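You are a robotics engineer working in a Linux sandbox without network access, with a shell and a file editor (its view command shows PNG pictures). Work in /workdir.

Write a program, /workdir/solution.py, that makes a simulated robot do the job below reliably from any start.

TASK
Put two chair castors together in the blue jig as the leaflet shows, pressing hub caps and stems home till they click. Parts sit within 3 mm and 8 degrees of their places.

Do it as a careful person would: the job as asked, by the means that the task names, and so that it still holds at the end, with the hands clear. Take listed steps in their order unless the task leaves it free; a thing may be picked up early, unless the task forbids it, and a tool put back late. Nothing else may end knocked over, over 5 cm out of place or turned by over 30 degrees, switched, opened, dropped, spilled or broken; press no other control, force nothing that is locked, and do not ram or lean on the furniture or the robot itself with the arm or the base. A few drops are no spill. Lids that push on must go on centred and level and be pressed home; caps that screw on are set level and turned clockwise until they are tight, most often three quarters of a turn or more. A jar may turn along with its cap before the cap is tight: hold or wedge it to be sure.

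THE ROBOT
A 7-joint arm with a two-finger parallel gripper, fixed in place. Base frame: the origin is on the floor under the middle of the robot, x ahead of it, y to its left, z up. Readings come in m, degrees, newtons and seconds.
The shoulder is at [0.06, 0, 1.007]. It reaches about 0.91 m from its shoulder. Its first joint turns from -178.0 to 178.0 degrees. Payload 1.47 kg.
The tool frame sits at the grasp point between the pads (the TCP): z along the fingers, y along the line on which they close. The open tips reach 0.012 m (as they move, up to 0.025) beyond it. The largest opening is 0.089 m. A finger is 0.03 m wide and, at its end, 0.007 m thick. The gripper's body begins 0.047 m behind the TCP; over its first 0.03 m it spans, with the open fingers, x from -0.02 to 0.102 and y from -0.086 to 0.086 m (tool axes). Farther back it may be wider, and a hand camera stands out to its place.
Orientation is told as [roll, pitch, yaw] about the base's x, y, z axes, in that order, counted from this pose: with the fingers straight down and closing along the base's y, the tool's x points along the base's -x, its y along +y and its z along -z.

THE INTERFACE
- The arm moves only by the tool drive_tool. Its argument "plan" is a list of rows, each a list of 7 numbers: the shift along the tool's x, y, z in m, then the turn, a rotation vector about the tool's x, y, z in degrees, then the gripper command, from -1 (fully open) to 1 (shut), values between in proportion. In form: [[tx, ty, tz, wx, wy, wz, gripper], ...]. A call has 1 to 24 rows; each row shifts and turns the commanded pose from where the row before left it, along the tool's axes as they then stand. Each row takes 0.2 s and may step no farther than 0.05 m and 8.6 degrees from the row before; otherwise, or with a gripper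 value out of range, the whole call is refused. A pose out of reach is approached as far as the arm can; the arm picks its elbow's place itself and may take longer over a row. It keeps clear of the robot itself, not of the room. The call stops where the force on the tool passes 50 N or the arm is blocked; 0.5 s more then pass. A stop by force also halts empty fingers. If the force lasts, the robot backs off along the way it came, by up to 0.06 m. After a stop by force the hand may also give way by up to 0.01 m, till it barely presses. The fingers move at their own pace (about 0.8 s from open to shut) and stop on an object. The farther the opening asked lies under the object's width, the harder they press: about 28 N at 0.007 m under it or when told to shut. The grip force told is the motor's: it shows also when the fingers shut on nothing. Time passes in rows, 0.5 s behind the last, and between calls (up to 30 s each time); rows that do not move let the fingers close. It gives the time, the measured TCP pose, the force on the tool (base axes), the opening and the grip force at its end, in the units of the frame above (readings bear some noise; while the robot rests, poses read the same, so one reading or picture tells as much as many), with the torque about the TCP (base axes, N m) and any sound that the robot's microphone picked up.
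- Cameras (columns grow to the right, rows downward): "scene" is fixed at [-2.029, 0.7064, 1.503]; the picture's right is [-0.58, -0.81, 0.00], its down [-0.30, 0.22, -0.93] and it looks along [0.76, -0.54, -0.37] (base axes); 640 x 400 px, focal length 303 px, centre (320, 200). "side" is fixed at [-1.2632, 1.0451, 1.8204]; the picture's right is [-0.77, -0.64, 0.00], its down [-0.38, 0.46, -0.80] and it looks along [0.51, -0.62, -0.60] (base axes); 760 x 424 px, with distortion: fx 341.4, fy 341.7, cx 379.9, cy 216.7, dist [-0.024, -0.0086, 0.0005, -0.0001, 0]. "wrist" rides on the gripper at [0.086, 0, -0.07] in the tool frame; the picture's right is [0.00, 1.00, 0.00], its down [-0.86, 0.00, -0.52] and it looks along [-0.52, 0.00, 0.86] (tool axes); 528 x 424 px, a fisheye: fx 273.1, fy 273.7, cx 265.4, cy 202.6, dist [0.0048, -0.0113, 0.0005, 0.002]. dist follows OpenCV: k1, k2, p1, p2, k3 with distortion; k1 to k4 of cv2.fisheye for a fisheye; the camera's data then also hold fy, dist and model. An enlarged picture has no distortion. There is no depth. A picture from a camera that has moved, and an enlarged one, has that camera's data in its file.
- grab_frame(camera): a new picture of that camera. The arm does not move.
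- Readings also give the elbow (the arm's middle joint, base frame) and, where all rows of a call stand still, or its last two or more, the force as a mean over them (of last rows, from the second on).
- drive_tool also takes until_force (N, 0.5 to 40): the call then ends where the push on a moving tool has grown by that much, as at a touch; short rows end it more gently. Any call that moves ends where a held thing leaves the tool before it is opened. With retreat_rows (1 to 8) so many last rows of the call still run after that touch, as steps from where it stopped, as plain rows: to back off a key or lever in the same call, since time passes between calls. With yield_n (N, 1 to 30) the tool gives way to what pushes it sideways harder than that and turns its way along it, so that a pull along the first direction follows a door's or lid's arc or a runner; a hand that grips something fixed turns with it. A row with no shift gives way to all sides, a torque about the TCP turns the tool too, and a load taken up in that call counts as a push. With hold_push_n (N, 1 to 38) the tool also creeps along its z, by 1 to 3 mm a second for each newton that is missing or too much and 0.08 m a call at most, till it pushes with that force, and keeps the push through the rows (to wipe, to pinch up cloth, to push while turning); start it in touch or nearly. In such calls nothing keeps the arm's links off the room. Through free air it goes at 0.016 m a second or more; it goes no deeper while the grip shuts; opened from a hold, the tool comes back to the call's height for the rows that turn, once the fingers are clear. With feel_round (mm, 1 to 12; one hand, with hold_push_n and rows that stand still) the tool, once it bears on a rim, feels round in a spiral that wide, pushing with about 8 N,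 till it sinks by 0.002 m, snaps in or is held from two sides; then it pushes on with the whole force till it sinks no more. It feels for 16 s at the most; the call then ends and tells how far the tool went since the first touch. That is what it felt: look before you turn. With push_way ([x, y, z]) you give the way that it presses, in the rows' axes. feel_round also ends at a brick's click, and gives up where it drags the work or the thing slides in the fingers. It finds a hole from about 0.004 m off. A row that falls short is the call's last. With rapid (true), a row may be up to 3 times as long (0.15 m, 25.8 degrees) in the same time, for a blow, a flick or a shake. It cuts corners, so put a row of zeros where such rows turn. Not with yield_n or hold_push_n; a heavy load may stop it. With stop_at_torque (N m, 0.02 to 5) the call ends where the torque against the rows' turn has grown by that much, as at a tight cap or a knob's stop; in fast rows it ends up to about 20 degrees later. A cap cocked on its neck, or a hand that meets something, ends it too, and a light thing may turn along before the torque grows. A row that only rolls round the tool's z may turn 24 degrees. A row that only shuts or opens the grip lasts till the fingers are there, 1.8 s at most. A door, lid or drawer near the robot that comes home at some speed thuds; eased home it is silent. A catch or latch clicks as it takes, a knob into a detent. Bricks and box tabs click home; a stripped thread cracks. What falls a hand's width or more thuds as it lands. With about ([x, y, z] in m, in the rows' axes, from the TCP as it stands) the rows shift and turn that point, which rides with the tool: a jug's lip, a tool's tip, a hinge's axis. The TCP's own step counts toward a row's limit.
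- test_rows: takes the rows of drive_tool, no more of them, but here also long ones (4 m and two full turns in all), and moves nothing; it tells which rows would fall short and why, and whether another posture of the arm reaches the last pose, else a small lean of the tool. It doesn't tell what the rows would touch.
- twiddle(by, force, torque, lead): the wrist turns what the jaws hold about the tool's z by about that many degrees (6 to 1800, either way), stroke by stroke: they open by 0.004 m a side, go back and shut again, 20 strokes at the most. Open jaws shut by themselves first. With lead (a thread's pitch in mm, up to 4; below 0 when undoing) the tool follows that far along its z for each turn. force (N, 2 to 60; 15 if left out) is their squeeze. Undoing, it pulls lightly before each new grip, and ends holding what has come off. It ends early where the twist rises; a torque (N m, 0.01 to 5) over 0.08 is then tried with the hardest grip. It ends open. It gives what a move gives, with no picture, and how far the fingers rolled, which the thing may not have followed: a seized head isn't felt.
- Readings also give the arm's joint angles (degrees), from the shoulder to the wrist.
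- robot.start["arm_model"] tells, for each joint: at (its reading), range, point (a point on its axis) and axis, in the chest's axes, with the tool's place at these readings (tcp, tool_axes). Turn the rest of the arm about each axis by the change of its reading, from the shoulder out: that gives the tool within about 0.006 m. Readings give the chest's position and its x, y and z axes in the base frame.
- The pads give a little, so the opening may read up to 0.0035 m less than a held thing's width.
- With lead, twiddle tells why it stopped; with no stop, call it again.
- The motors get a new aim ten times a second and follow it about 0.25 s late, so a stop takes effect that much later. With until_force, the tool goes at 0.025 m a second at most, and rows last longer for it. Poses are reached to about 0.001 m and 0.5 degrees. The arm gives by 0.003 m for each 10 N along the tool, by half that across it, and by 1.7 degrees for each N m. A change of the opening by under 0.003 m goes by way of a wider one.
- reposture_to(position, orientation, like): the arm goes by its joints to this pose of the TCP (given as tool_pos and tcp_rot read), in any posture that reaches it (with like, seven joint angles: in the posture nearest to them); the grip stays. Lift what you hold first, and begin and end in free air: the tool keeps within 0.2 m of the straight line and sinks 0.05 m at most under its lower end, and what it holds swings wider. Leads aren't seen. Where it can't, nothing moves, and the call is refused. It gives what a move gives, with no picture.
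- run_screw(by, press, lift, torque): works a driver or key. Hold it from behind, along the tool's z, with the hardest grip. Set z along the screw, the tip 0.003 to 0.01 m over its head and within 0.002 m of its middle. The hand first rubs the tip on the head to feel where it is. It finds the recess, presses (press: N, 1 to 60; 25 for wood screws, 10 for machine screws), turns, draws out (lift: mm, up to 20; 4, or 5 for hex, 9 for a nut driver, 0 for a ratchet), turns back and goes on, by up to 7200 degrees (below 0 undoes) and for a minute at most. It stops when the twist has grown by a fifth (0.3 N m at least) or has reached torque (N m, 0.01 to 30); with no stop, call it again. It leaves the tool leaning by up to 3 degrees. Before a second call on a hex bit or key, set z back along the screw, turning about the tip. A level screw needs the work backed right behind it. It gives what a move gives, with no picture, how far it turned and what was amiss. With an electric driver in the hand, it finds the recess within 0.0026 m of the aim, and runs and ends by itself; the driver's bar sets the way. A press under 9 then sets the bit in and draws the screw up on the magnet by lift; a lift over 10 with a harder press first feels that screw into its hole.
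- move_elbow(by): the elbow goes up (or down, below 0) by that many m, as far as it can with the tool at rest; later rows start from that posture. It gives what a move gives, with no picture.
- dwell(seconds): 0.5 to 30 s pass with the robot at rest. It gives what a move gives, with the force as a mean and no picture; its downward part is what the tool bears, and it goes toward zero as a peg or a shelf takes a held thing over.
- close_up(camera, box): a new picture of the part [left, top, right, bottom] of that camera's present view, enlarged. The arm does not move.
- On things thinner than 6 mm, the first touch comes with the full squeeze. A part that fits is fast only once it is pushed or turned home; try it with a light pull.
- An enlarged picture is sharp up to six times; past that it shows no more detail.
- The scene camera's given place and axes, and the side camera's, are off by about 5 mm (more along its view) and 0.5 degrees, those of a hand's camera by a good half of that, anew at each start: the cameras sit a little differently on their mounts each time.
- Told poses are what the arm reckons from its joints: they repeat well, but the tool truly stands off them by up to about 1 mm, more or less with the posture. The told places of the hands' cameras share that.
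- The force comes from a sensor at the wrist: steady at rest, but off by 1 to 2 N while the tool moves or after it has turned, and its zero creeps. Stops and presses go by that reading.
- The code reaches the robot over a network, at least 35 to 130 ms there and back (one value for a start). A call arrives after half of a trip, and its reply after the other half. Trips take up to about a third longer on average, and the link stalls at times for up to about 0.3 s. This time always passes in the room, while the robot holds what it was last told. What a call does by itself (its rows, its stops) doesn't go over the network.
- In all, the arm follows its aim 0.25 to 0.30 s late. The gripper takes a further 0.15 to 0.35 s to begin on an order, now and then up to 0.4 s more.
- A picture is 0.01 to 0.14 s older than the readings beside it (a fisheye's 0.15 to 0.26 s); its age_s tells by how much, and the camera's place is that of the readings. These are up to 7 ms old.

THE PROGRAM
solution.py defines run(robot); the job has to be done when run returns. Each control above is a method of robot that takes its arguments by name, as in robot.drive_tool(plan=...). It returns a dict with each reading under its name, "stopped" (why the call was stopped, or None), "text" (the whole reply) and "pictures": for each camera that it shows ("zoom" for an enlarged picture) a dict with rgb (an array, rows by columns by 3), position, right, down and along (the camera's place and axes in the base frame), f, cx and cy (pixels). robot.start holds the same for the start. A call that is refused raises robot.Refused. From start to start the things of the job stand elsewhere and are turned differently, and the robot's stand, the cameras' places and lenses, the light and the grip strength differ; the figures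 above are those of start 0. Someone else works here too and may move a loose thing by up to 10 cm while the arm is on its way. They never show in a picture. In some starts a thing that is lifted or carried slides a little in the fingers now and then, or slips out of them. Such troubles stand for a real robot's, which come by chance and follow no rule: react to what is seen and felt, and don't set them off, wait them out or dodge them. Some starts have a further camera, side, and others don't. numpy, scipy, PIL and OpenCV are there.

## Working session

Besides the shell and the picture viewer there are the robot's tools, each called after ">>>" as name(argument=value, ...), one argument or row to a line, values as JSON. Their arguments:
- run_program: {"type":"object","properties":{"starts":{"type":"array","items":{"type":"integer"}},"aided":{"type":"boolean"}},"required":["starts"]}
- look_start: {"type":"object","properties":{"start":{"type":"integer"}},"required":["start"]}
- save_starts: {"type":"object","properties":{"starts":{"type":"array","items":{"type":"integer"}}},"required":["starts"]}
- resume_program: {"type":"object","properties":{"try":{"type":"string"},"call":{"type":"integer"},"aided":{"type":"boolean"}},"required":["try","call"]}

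Start 0 reads:
t: 0.0
tool_pos: [0.0542, 0.4255, 1.0653]
tcp_rot: [0.0, 0.0, 0.0]
wrist_force: [0.0, 0.0, 0.0]
torque: [0.0, 0.0, 0.0]
finger_gap: 0.0887
grasp_force: 0.1
joint angles: [90.7, -10.4, 0.1, 112.0, 0.0, 78.5, -89.2]
elbow: [0.0599, -0.0009, 1.305]
chest position: [-0.0003, -0.0, 1.007]
chest axes: [[1.0, 0.0, 0.0], [0.0, 1.0, 0.0], [0.0, 0.0, 1.0]]
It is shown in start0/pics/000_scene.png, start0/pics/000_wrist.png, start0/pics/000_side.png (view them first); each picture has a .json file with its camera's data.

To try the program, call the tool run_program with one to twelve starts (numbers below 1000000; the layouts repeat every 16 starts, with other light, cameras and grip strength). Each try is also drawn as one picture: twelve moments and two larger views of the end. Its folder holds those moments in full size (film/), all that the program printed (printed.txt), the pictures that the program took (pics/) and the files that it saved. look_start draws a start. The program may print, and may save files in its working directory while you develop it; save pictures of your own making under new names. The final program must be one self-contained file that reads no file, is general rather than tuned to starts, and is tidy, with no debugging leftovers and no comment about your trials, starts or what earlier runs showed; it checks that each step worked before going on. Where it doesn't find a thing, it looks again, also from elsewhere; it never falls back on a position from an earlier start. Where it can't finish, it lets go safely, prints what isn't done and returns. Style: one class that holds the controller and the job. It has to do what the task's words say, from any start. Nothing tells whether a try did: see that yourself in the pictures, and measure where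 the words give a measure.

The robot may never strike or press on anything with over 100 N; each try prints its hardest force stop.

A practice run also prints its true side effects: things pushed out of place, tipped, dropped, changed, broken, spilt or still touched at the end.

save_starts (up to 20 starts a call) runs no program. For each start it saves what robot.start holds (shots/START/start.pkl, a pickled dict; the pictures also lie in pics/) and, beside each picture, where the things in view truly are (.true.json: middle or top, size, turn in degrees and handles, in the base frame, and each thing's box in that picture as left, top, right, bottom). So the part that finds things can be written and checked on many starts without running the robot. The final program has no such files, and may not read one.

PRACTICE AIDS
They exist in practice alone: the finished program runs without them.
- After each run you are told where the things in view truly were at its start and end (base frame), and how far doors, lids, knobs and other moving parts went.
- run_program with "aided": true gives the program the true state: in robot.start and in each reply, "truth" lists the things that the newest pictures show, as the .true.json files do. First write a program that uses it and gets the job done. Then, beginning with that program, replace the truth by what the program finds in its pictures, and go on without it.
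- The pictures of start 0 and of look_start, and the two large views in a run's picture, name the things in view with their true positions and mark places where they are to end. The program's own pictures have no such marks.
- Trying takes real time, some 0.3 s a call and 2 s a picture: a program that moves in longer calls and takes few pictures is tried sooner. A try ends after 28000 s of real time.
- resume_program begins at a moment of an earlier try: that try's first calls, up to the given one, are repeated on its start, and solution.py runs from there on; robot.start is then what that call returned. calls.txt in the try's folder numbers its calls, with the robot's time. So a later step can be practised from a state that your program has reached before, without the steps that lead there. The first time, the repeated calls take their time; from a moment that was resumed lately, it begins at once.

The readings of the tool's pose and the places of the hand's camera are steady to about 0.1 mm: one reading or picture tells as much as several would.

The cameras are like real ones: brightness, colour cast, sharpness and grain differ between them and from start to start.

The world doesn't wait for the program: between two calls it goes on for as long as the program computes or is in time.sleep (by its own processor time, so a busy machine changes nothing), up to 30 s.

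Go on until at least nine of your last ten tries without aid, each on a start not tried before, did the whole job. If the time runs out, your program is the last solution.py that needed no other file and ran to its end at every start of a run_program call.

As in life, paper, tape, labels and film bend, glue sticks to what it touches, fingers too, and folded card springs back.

```bash
cd /workdir; ls -laR . | head -50; cat start0/pics/*.json; nproc; free -g; python3 -V
```

```text
.:
total 16
drwxr-xr-x  4 agent agent 4096 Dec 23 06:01 .
drwxr-xr-x 22 root  root  4096 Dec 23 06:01 ..
drwxr-xr-x  2 agent agent 4096 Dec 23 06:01 pics
drwxr-xr-x  3 agent agent 4096 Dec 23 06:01 start0

./pics:
total 8
drwxr-xr-x 2 agent agent 4096 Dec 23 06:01 .
drwxr-xr-x 4 agent agent 4096 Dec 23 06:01 ..

./start0:
total 12
drwxr-xr-x 3 agent agent 4096 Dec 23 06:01 .
drwxr-xr-x 4 agent agent 4096 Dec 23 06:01 ..
drwxr-xr-x 2 agent agent 4096 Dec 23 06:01 pics

./start0/pics:
total 1176
drwxr-xr-x 2 agent agent   4096 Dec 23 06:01 .
drwxr-xr-x 3 agent agent   4096 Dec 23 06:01 ..
-rw-r--r-- 1 agent agent    198 Jan  1  1970 000_scene.json
-rw-r--r-- 1 agent agent 389812 Jan  1  1970 000_scene.png
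-rw-r--r-- 1 agent agent    279 Jan  1  1970 000_side.json
-rw-r--r-- 1 agent agent 423130 Jan  1  1970 000_side.png
-rw-r--r-- 1 agent agent    273 Jan  1  1970 000_wrist.json
-rw-r--r-- 1 agent agent 362514 Jan  1  1970 000_wrist.png
{"position": [-2.029, 0.7064, 1.503], "right": [-0.5797, -0.8148, 0.0], "down": [-0.3043, 0.2164, -0.9277], "along": [0.7559, -0.5377, -0.3734], "f": 302.6, "cx": 320.0, "cy": 200.0, "age_s": 0.037}{"position": [-1.2632, 1.0451, 1.8204], "right": [-0.7705, -0.6374, 0.0], "down": [-0.3839, 0.4641, -0.7983], "along": [0.5088, -0.6151, -0.6023], "f": 341.4, "cx": 379.9, "cy": 216.7, "fy": 341.7, "dist": [-0.024, -0.0086, 0.0005, -0.0001, 0], "model": "radial", "age_s": 0.019}{"position": [-0.0326, 0.4264, 1.1356], "right": [-0.0011, 1.0, -0.0017], "down": [0.8557, 0.0019, 0.5176], "along": [0.5176, -0.0008, -0.8557], "f": 273.1, "cx": 265.4, "cy": 202.6, "fy": 273.7, "dist": [0.0048, -0.0113, 0.0005, 0.002], "model": "fisheye", "age_s": 0.202}2
               total        used        free      shared  buff/cache   available
Mem:               3           0           3           0           0           3
Swap:              0           0           0
Python 3.13.15
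```

View /workdir/start0/pics/000_scene.png

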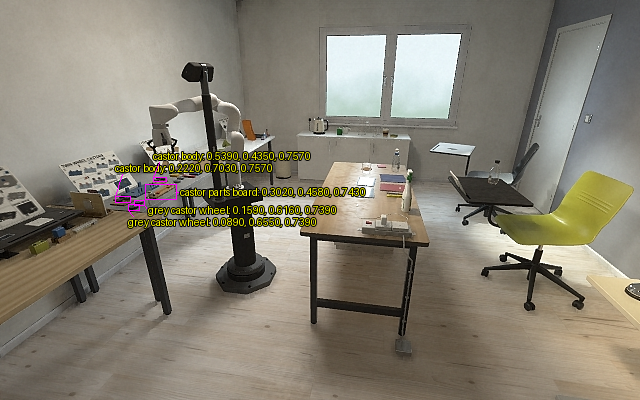

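View /workdir/start0/pics/000_wrist.png

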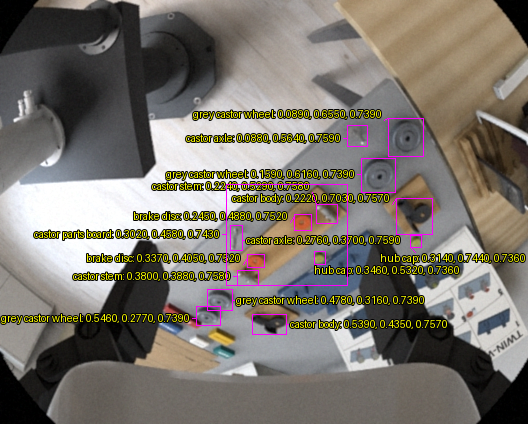

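View /workdir/start0/pics/000_side.png

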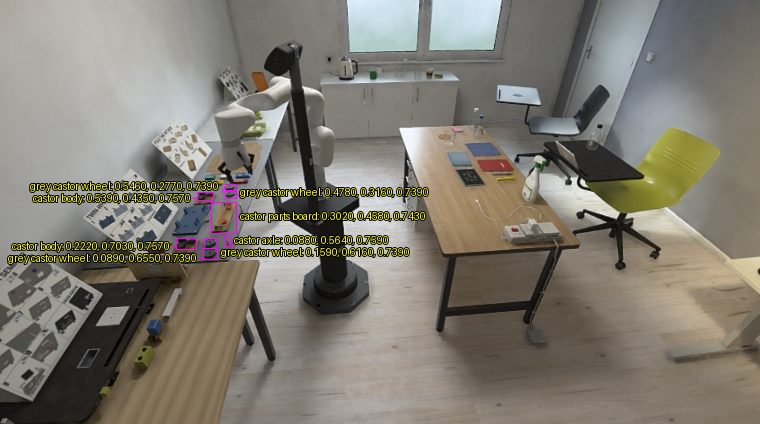

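>>> save_starts(
  starts=[0,1,2,3,4,5,6,7,8,9,10,11,12,13,14,15],
)

```text
shots/0: start.pkl, pics/000_scene.true.json, pics/000_wrist.true.json, pics/000_side.true.json
shots/1: start.pkl, pics/000_scene.true.json, pics/000_wrist.true.json, pics/000_side.true.json
shots/2: start.pkl, pics/000_scene.true.json, pics/000_wrist.true.json, pics/000_side.true.json
shots/3: start.pkl, pics/000_scene.true.json, pics/000_wrist.true.json, pics/000_side.true.json
shots/4: start.pkl, pics/000_scene.true.json, pics/000_wrist.true.json, pics/000_side.true.json
shots/5: start.pkl, pics/000_scene.true.json, pics/000_wrist.true.json, pics/000_side.true.json
shots/6: start.pkl, pics/000_scene.true.json, pics/000_wrist.true.json, pics/000_side.true.json
shots/7: start.pkl, pics/000_scene.true.json, pics/000_wrist.true.json, pics/000_side.true.json
shots/8: start.pkl, pics/000_scene.true.json, pics/000_wrist.true.json, pics/000_side.true.json
shots/9: start.pkl, pics/000_scene.true.json, pics/000_wrist.true.json, pics/000_side.true.json
shots/10: start.pkl, pics/000_scene.true.json, pics/000_wrist.true.json, pics/000_side.true.json
shots/11: start.pkl, pics/000_scene.true.json, pics/000_wrist.true.json, pics/000_side.true.json
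shots/12: start.pkl, pics/000_scene.true.json, pics/000_wrist.true.json, pics/000_side.true.json
shots/13: start.pkl, pics/000_scene.true.json, pics/000_wrist.true.json, pics/000_side.true.json
shots/14: start.pkl, pics/000_scene.true.json, pics/000_wrist.true.json, pics/000_side.true.json
shots/15: start.pkl, pics/000_scene.true.json, pics/000_wrist.true.json, pics/000_side.true.json
```

```bash
cd /workdir; ls -R shots/0 pics; cat shots/0/pics/000_wrist.true.json; echo; cat shots/0/pics/000_side.true.json; echo; python3 -c "
import pickle
d=pickle.load(open('shots/0/start.pkl','rb'))
for k,v in d.items():
    if k=='pictures':
        for c,p in v.items(): print(c,{a:(b if a!='rgb' else b.shape) for a,b in p.items()})
    else: print(k,v)
"; pip list 2>/dev/null
```

```text
pics:

shots/0:
pics
start.pkl

shots/0/pics:
000_scene.json
000_scene.png
000_scene.true.json
000_side.json
000_side.png
000_side.true.json
000_wrist.json
000_wrist.png
000_wrist.true.json
{"time_s": 0.0, "things": [{"name": "castor axle", "centre": [0.088, 0.564, 0.759], "size": [0.022, 0.022, 0.058], "yaw": -103.0, "tilt": 0, "foot_top_z": [0.73, 0.788], "box": [347, 125, 367, 146]}, {"name": "grey castor wheel", "centre": [0.159, 0.616, 0.739], "size": [0.055, 0.055, 0.018], "yaw": -40.0, "tilt": 0, "foot_top_z": [0.73, 0.748], "box": [361, 158, 395, 192]}, {"name": "grey castor wheel", "centre": [0.089, 0.655, 0.739], "size": [0.055, 0.055, 0.018], "yaw": 135.0, "tilt": 0, "foot_top_z": [0.73, 0.748], "box": [388, 118, 423, 156]}, {"name": "castor body", "centre": [0.222, 0.703, 0.757], "size": [0.053, 0.027, 0.079], "yaw": -45.0, "tilt": 90, "foot_top_z": [0.744, 0.771], "box": [396, 198, 432, 234]}, {"name": "brake disc", "centre": [0.245, 0.488, 0.752], "size": [0.03, 0.03, 0.005], "yaw":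 -42.0, "tilt": 0, "foot_top_z": [0.75, 0.755], "box": [294, 214, 311, 230]}, {"name": "castor axle", "centre": [0.276, 0.37, 0.759], "size": [0.022, 0.022, 0.058], "yaw": -28.0, "tilt": 0, "foot_top_z": [0.73, 0.788], "box": [230, 225, 242, 250]}, {"name": "grey castor wheel", "centre": [0.478, 0.316, 0.739], "size": [0.055, 0.055, 0.018], "yaw": 136.0, "tilt": 0, "foot_top_z": [0.73, 0.748], "box": [207, 289, 232, 310]}, {"name": "grey castor wheel", "centre": [0.546, 0.277, 0.739], "size": [0.055, 0.055, 0.018], "yaw": 48.0, "tilt": 0, "foot_top_z": [0.73, 0.748], "box": [196, 306, 220, 325]}, {"name": "castor body", "centre": [0.539, 0.435, 0.757], "size": [0.053, 0.027, 0.079], "yaw": -42.0, "tilt": 90, "foot_top_z": [0.744, 0.771], "box": [252, 314, 286, 334]}, {"name": "brake disc", "centre": [0.337, 0.405, 0.752], "size": [0.03, 0.03, 0.005], "yaw": -42.0, "tilt": 0, "foot_top_z": [0.75, 0.755], "box": [247, 254, 264, 267]}, {"name": "hub cap", "centre": [0.314, 0.744, 0.736], "size": [0.022, 0.022, 0.012], "yaw": -144.0, "tilt": 0, "foot_top_z": [0.73, 0.742], "box": [410, 235, 421, 247]}, {"name": "castor stem", "centre": [0.224, 0.529, 0.758], "size": [0.016, 0.016, 0.046], "yaw": -42.0, "tilt": 90, "foot_top_z": [0.75, 0.766], "box": [316, 204, 337, 223]}, {"name": "hub cap", "centre": [0.346, 0.532, 0.736], "size": [0.022, 0.022, 0.012], "yaw": 38.0, "tilt": 0, "foot_top_z": [0.73, 0.742], "box": [314, 251, 325, 264]}, {"name": "castor stem", "centre": [0.38, 0.388, 0.758], "size": [0.016, 0.016, 0.046], "yaw": -42.0, "tilt": 90, "foot_top_z": [0.75, 0.766], "box": [237, 270, 258, 285]}, {"name": "castor parts board", "centre": [0.302, 0.458, 0.743], "size": [0.25, 0.08, 0.027], "yaw": -42.0, "tilt": 0, "foot_top_z": [0.73, 0.757], "box": [226, 184, 347, 285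]}]}
{"time_s": 0.0, "things": [{"name": "castor axle", "centre": [0.088, 0.564, 0.759], "size": [0.022, 0.022, 0.058], "yaw": -103.0, "tilt": 0, "foot_top_z": [0.73, 0.788], "box": [224, 236, 230, 246]}, {"name": "grey castor wheel", "centre": [0.159, 0.616, 0.739], "size": [0.055, 0.055, 0.018], "yaw": -40.0, "tilt": 0, "foot_top_z": [0.73, 0.748], "box": [204, 238, 217, 248]}, {"name": "grey castor wheel", "centre": [0.089, 0.655, 0.739], "size": [0.055, 0.055, 0.018], "yaw": 135.0, "tilt": 0, "foot_top_z": [0.73, 0.748], "box": [203, 248, 217, 259]}, {"name": "castor body", "centre": [0.222, 0.703, 0.757], "size": [0.053, 0.027, 0.079], "yaw": -45.0, "tilt": 90, "foot_top_z": [0.744, 0.771], "box": [176, 238, 196, 249]}, {"name": "brake disc", "centre": [0.245, 0.488, 0.752], "size": [0.03, 0.03, 0.005], "yaw": -42.0, "tilt": 0, "foot_top_z": [0.75, 0.755]}, {"name": "castor axle", "centre": [0.276, 0.37, 0.759], "size": [0.022, 0.022, 0.058], "yaw": -28.0, "tilt": 0, "foot_top_z": [0.73, 0.788]}, {"name": "grey castor wheel", "centre": [0.478, 0.316, 0.739], "size": [0.055, 0.055, 0.018], "yaw": 136.0, "tilt": 0, "foot_top_z": [0.73, 0.748], "box": [225, 190, 236, 198]}, {"name": "grey castor wheel", "centre": [0.546, 0.277, 0.739], "size": [0.055, 0.055, 0.018], "yaw": 48.0, "tilt": 0, "foot_top_z": [0.73, 0.748], "box": [225, 184, 236, 191]}, {"name": "castor body", "centre": [0.539, 0.435, 0.757], "size": [0.053, 0.027, 0.079], "yaw": -42.0, "tilt": 90, "foot_top_z": [0.744, 0.771], "box": [197, 192, 213, 200]}, {"name": "brake disc", "centre": [0.337, 0.405, 0.752], "size": [0.03, 0.03, 0.005], "yaw": -42.0, "tilt": 0, "foot_top_z": [0.75, 0.755]}, {"name": "hub cap", "centre": [0.314, 0.744, 0.736], "size": [0.022, 0.022, 0.012], "yaw": -144.0, "tilt": 0, "foot_top_z":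 [0.73, 0.742]}, {"name": "castor stem", "centre": [0.224, 0.529, 0.758], "size": [0.016, 0.016, 0.046], "yaw": -42.0, "tilt": 90, "foot_top_z": [0.75, 0.766]}, {"name": "hub cap", "centre": [0.346, 0.532, 0.736], "size": [0.022, 0.022, 0.012], "yaw": 38.0, "tilt": 0, "foot_top_z": [0.73, 0.742]}, {"name": "castor stem", "centre": [0.38, 0.388, 0.758], "size": [0.016, 0.016, 0.046], "yaw": -42.0, "tilt": 90, "foot_top_z": [0.75, 0.766]}, {"name": "castor parts board", "centre": [0.302, 0.458, 0.743], "size": [0.25, 0.08, 0.027], "yaw": -42.0, "tilt": 0, "foot_top_z": [0.73, 0.757], "box": [211, 202, 236, 233]}]}
stopped None
text t: 0.0
tool_pos: [0.0542, 0.4255, 1.0653]
tcp_rot: [0.0, 0.0, 0.0]
wrist_force: [0.0, 0.0, 0.0]
torque: [0.0, 0.0, 0.0]
finger_gap: 0.0887
grasp_force: 0.1
joint angles: [90.7, -10.4, 0.1, 112.0, 0.0, 78.5, -89.2]
elbow: [0.0599, -0.0009, 1.305]
chest position: [-0.0003, -0.0, 1.007]
chest axes: [[1.0, 0.0, 0.0], [0.0, 1.0, 0.0], [0.0, 0.0, 1.0]]
t 0.0
tool_pos [0.0542, 0.4255, 1.0653]
tcp_rot [0.0, 0.0, 0.0]
wrist_force [0.0, 0.0, 0.0]
torque [0.0, 0.0, 0.0]
finger_gap 0.0887
grasp_force 0.1
joint angles [90.7, -10.4, 0.1, 112.0, 0.0, 78.5, -89.2]
elbow [0.0599, -0.0009, 1.305]
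chest position [-0.0003, -0.0, 1.007]
chest axes [[1.0, 0.0, 0.0], [0.0, 1.0, 0.0], [0.0, 0.0, 1.0]]
scene {'position': array([-2.029 ,  0.7064,  1.503 ]), 'right': array([-0.5797, -0.8148,  0.    ]), 'down': array([-0.3043,  0.2164, -0.9277]), 'along': array([ 0.7559, -0.5377, -0.3734]), 'f': 302.6, 'cx': 320.0, 'cy': 200.0, 'age_s': 0.037, 'rgb': (400, 640, 3)}
wrist {'position': array([-0.0326,  0.4264,  1.1356]), 'right': array([-0.0011,  1.    , -0.0017]), 'down': array([0.8557, 0.0019, 0.5176]), 'along': array([ 5.176e-01, -8.000e-04, -8.557e-01]), 'f': 273.1, 'cx': 265.4, 'cy': 202.6, 'fy': 273.7, 'dist': array([ 0.0048, -0.0113,  0.0005,  0.002 ]), 'model': 'fisheye', 'age_s': 0.202, 'rgb': (424, 528, 3)}
side {'position': array([-1.2632,  1.0451,  1.8204]), 'right': array([-0.7705, -0.6374,  0.    ]), 'down': array([-0.3839,  0.4641, -0.7983]), 'along': array([ 0.5088, -0.6151, -0.6023]), 'f': 341.4, 'cx': 379.9, 'cy': 216.7, 'fy': 341.7, 'dist': array([-0.024 , -0.0086,  0.0005, -0.0001,  0.    ]), 'model': 'radial', 'age_s': 0.019, 'rgb': (424, 760, 3)}
arm_model {'at': [90.74, -10.43, 0.07, 111.96, 0.01, 78.48, -89.23], 'range': [[-175.0, 175.0], [-116.0, 118.0], [-175.0, 175.0], [-3.0, 181.0], [-175.0, 175.0], [-95.0, 178.0], [-175.0, 175.0]], 'point': [[0.06, 0.0, 0.0], [0.06, 0.0, 0.0], [0.0607, -0.053, 0.2882], [0.06, -0.0014, 0.2977], [0.055, 0.3497, 0.3051], [0.055, 0.3497, 0.3051], [0.0539, 0.4256, 0.2081]], 'axis': [[0.0, 0.0, 1.0], [-0.9999, -0.013, 0.0], [0.0023, -0.181, 0.9835], [-0.9999, -0.0141, -0.0002], [-0.0138, 0.9797, -0.2], [-0.9999, -0.0141, -0.0001], [0.0001, -0.0003, -1.0]], 'slides': [False, False, False, False, False, False, False], 'tcp': [0.054, 0.4256, 0.0583], 'tool_axes': [[-1.0, -0.0006, -0.0001], [-0.0006, 1.0, -0.0003], [0.0001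, -0.0003, -1.0]]}
```

```bash
cd /workdir; python3 -c "
import pickle,json,numpy as np
from PIL import Image
ims=[]
for s in range(16):
    d=pickle.load(open(f'shots/{s}/start.pkl','rb'))
    print(s,d['tool_pos'],d['tcp_rot'],d['joint angles'],d['chest position'],d['finger_gap'],[k for k in d if k in('scene','side','wrist')], d['wrist']['rgb'].shape, d['wrist']['f'])
    t=json.load(open(f'shots/{s}/pics/000_wrist.true.json'))
    print('   ',len(t['things']),[ (x['centre'],x['yaw']) for x in t['things'] if 'board' in x['name']])
    ims.append(d['wrist']['rgb'])
for k in range(4):
    g=np.vstack([np.hstack(ims[4*k:4*k+2]),np.hstack(ims[4*k+2:4*k+4])])
    Image.fromarray(g).resize((g.shape[1]*3//2,g.shape[0]*3//2),Image.LANCZOS).save(f'/tmp/w{k}.png')
"; python3 -c "import numpy,scipy,cv2,PIL;print(numpy.__version__,scipy.__version__,cv2.__version__,PIL.__version__)"; python3 -c "import matplotlib"; python3 -c "import torch"; which gcc g++ cc
```

```text
2.3.5 1.16.1 4.12.0 12.3.0Traceback (most recent call last):
  File "<string>", line 7, in <module>
    print(s,d['tool_pos'],d['tcp_rot'],d['joint angles'],d['chest position'],d['finger_gap'],[k for k in d if k in('scene','side','wrist')], d['wrist']['rgb'].shape, d['wrist']['f'])
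                                                                                                                                             ~^^^^^^^^^
KeyError: 'wrist'
Traceback (most recent call last):
  File "<string>", line 1, in <module>
    import matplotlib
ModuleNotFoundError: No module named 'matplotlib'
Traceback (most recent call last):
  File "<string>", line 1, in <module>
    import torch
ModuleNotFoundError: No module named 'torch'
which: no gcc in (/usr/local/sbin:/usr/local/bin:/usr/sbin:/usr/bin:/sbin:/bin)
which: no g++ in (/usr/local/sbin:/usr/local/bin:/usr/sbin:/usr/bin:/sbin:/bin)
which: no cc in (/usr/local/sbin:/usr/local/bin:/usr/sbin:/usr/bin:/sbin:/bin)
```

View /tmp/w0.png

```text
The path /tmp/w0.png does not exist. Please provide a valid path.
```

```bash
cd /workdir; python3 -c "
import pickle,json,numpy as np
from PIL import Image
ims=[]
for s in range(16):
    d=pickle.load(open(f'shots/{s}/start.pkl','rb'))
    P=d['pictures']
    print(s,d['tool_pos'],d['tcp_rot'],d['joint angles'],d['chest position'],d['finger_gap'],list(P), P['wrist']['rgb'].shape, P['wrist']['f'])
    t=json.load(open(f'shots/{s}/pics/000_wrist.true.json'))
    print('   ',len(t['things']),[ (x['centre'],x['yaw']) for x in t['things'] if 'board' in x['name']])
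    ims.append(P['wrist']['rgb'])
for k in range(4):
    g=np.vstack([np.hstack(ims[4*k:4*k+2]),np.hstack(ims[4*k+2:4*k+4])])
    Image.fromarray(g).resize((g.shape[1]*3//2,g.shape[0]*3//2),Image.LANCZOS).save(f'/tmp/w{k}.png')
"
```

```text
0 [0.0542, 0.4255, 1.0653] [0.0, 0.0, 0.0] [90.7, -10.4, 0.1, 112.0, 0.0, 78.5, -89.2] [-0.0003, -0.0, 1.007] 0.0887 ['scene', 'wrist', 'side'] (424, 528, 3) 273.1
    15 [([0.302, 0.458, 0.743], -42.0)]
1 [0.3008, 0.3485, 1.0333] [0.0, 0.0, 0.0] [55.0, -10.7, 0.4, 117.5, 0.0, 73.2, -124.7] [-0.0001, 0.0001, 1.0071] 0.0887 ['scene', 'wrist', 'side'] (424, 528, 3) 273.1
    16 [([0.292, 0.32, 0.743], -45.0)]
2 [0.2675, 0.4401, 1.0145] [0.0, 0.0, 0.1] [61.2, 1.8, 3.6, 107.1, -0.1, 71.2, -115.3] [0.0, -0.0001, 1.007] 0.0888 ['scene', 'wrist', 'side'] (424, 528, 3) 273.1
    16 [([0.178, 0.424, 0.743], -42.0)]
3 [0.256, 0.4137, 1.0599] [0.2, -0.1, 0.4] [62.3, -4.5, 2.2, 106.7, 0.2, 77.6, -115.9] [-0.0002, 0.0, 1.0068] 0.0888 ['scene', 'wrist', 'side'] (424, 528, 3) 273.1
    16 [([0.257, 0.497, 0.743], -45.0)]
4 [0.1392, 0.4697, 1.0285] [0.0, 0.0, 0.0] [79.7, -0.4, 0.7, 107.3, 0.0, 73.1, -99.6] [-0.0001, -0.0, 1.0069] 0.0888 ['scene', 'wrist', 'side'] (424, 528, 3) 273.1
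    16 []
5 [0.2555, 0.2897, 1.025] [0.0, 0.0, 0.0] [56.2, -25.2, -0.1, 131.6, -0.1, 73.5, -123.9] [0.0002, -0.0001, 1.0068] 0.0888 ['scene', 'wrist', 'side'] (424, 528, 3) 273.1
    16 [([0.221, 0.462, 0.743], -45.0)]
6 [0.3659, 0.3626, 1.09] [0.0, -0.1, 0.1] [47.8, -0.7, 2.1, 97.5, 0.0, 83.1, -130.2] [-0.0, 0.0, 1.0072] 0.0889 ['scene', 'wrist', 'side'] (424, 528, 3) 273.1
    16 [([0.292, 0.462, 0.743], -45.0)]
7 [-0.0392, 0.3588, 1.0586] [0.0, 0.0, 0.0] [105.1, -20.7, 0.3, 122.5, 0.1, 78.2, -74.6] [-0.0002, -0.0001, 1.0071] 0.0888 ['scene', 'wrist', 'side'] (424, 528, 3) 273.1
    14 []
8 [0.3364, 0.1574, 1.0884] [0.0, 0.0, 0.1] [64.4, -35.1, -24.4, 125.1, -13.7, 87.5, -135.4] [-0.0001, 0.0001, 1.0071] 0.0888 ['scene', 'wrist', 'side'] (424, 528, 3) 273.1
    16 [([0.327, 0.426, 0.743], -45.0)]
9 [0.3725, 0.1287, 1.0961] [0.0, 0.0, 0.0] [69.6, -34.3, -33.3, 120.5, -18.0, 89.3, -138.6] [-0.0002, -0.0, 1.0071] 0.0887 ['scene', 'wrist', 'side'] (424, 528, 3) 273.1
    16 []
10 [0.1589, 0.3851, 1.0459] [0.0, 0.0, 0.0] [76.0, -15.8, -0.3, 120.3, -0.1, 75.5, -104.3] [0.0001, -0.0, 1.007] 0.0887 ['scene', 'wrist', 'side'] (424, 528, 3) 273.1
    16 [([0.292, 0.391, 0.743], -45.0)]
11 [-0.1003, 0.5, 1.034] [0.0, 0.0, 0.0] [107.0, 9.1, 0.9, 94.9, -0.2, 76.0, -72.1] [-0.0, 0.0001, 1.0069] 0.0887 ['scene', 'wrist', 'side'] (424, 528, 3) 273.1
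    16 [([0.167, 0.405, 0.743], -46.0)]
12 [-0.0116, 0.4791, 1.0506] [0.1, 0.0, 0.1] [98.0, 0.9, 0.5, 102.2, 0.0, 76.9, -81.6] [-0.0001, 0.0001, 1.007] 0.0888 ['scene', 'wrist', 'side'] (424, 528, 3) 273.1
    16 []
13 [0.2059, 0.4317, 1.0865] [0.0, 0.0, 0.0] [69.9, -4.5, 1.3, 102.3, 0.1, 82.2, -108.8] [0.0001, 0.0, 1.0071] 0.0887 ['scene', 'wrist', 'side'] (424, 528, 3) 273.1
    16 [([0.257, 0.356, 0.743], -45.0)]
14 [0.4345, 0.2973, 1.0] [0.0, 0.0, 0.0] [37.7, 0.5, 0.7, 110.8, 0.0, 68.7, -141.6] [0.0, -0.0001, 1.007] 0.0888 ['scene', 'wrist', 'side'] (424, 528, 3) 273.1
    16 []
15 [0.1432, 0.3691, 1.0702] [0.0, 0.0, 0.0] [77.3, -19.5, 0.0, 119.6, 0.0, 79.9, -102.8] [-0.0001, -0.0002, 1.0069] 0.0888 ['scene', 'wrist', 'side'] (424, 528, 3) 273.1
    15 [([0.292, 0.462, 0.743], -45.0)]
```

View /tmp/w0.png

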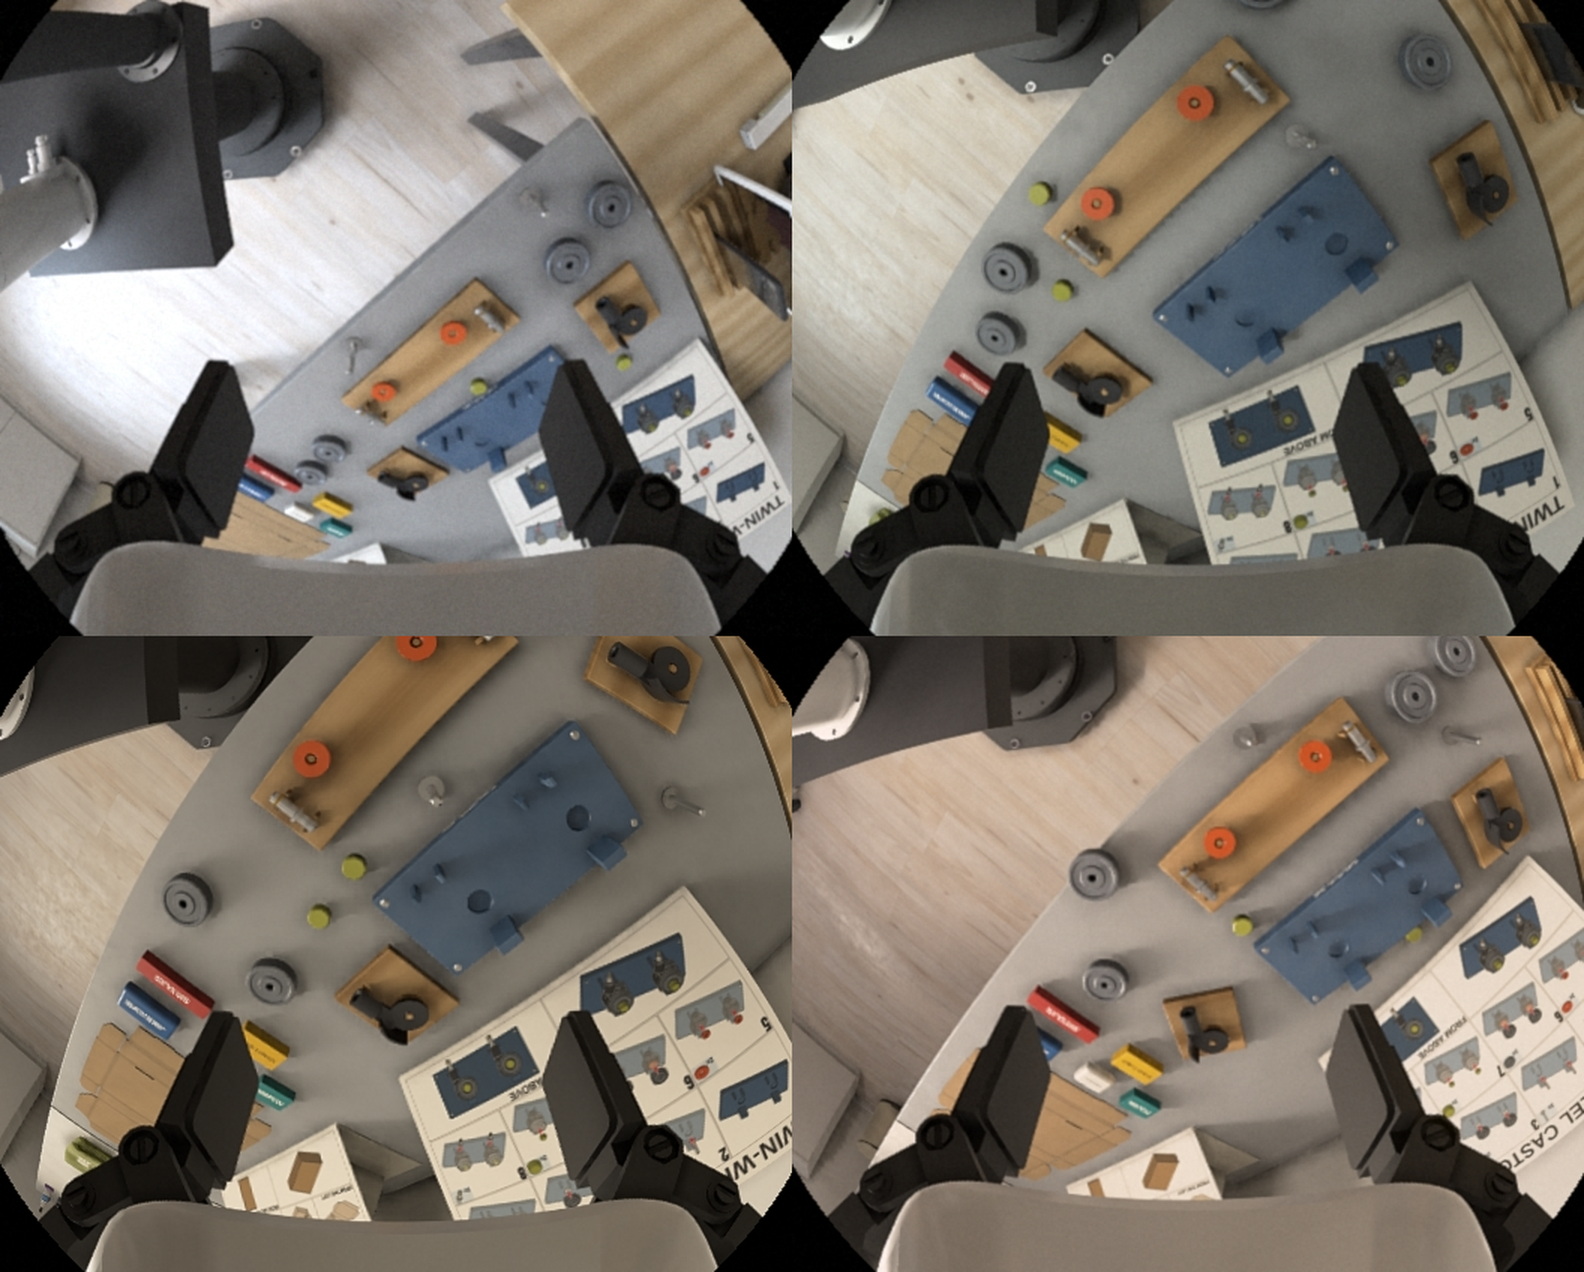

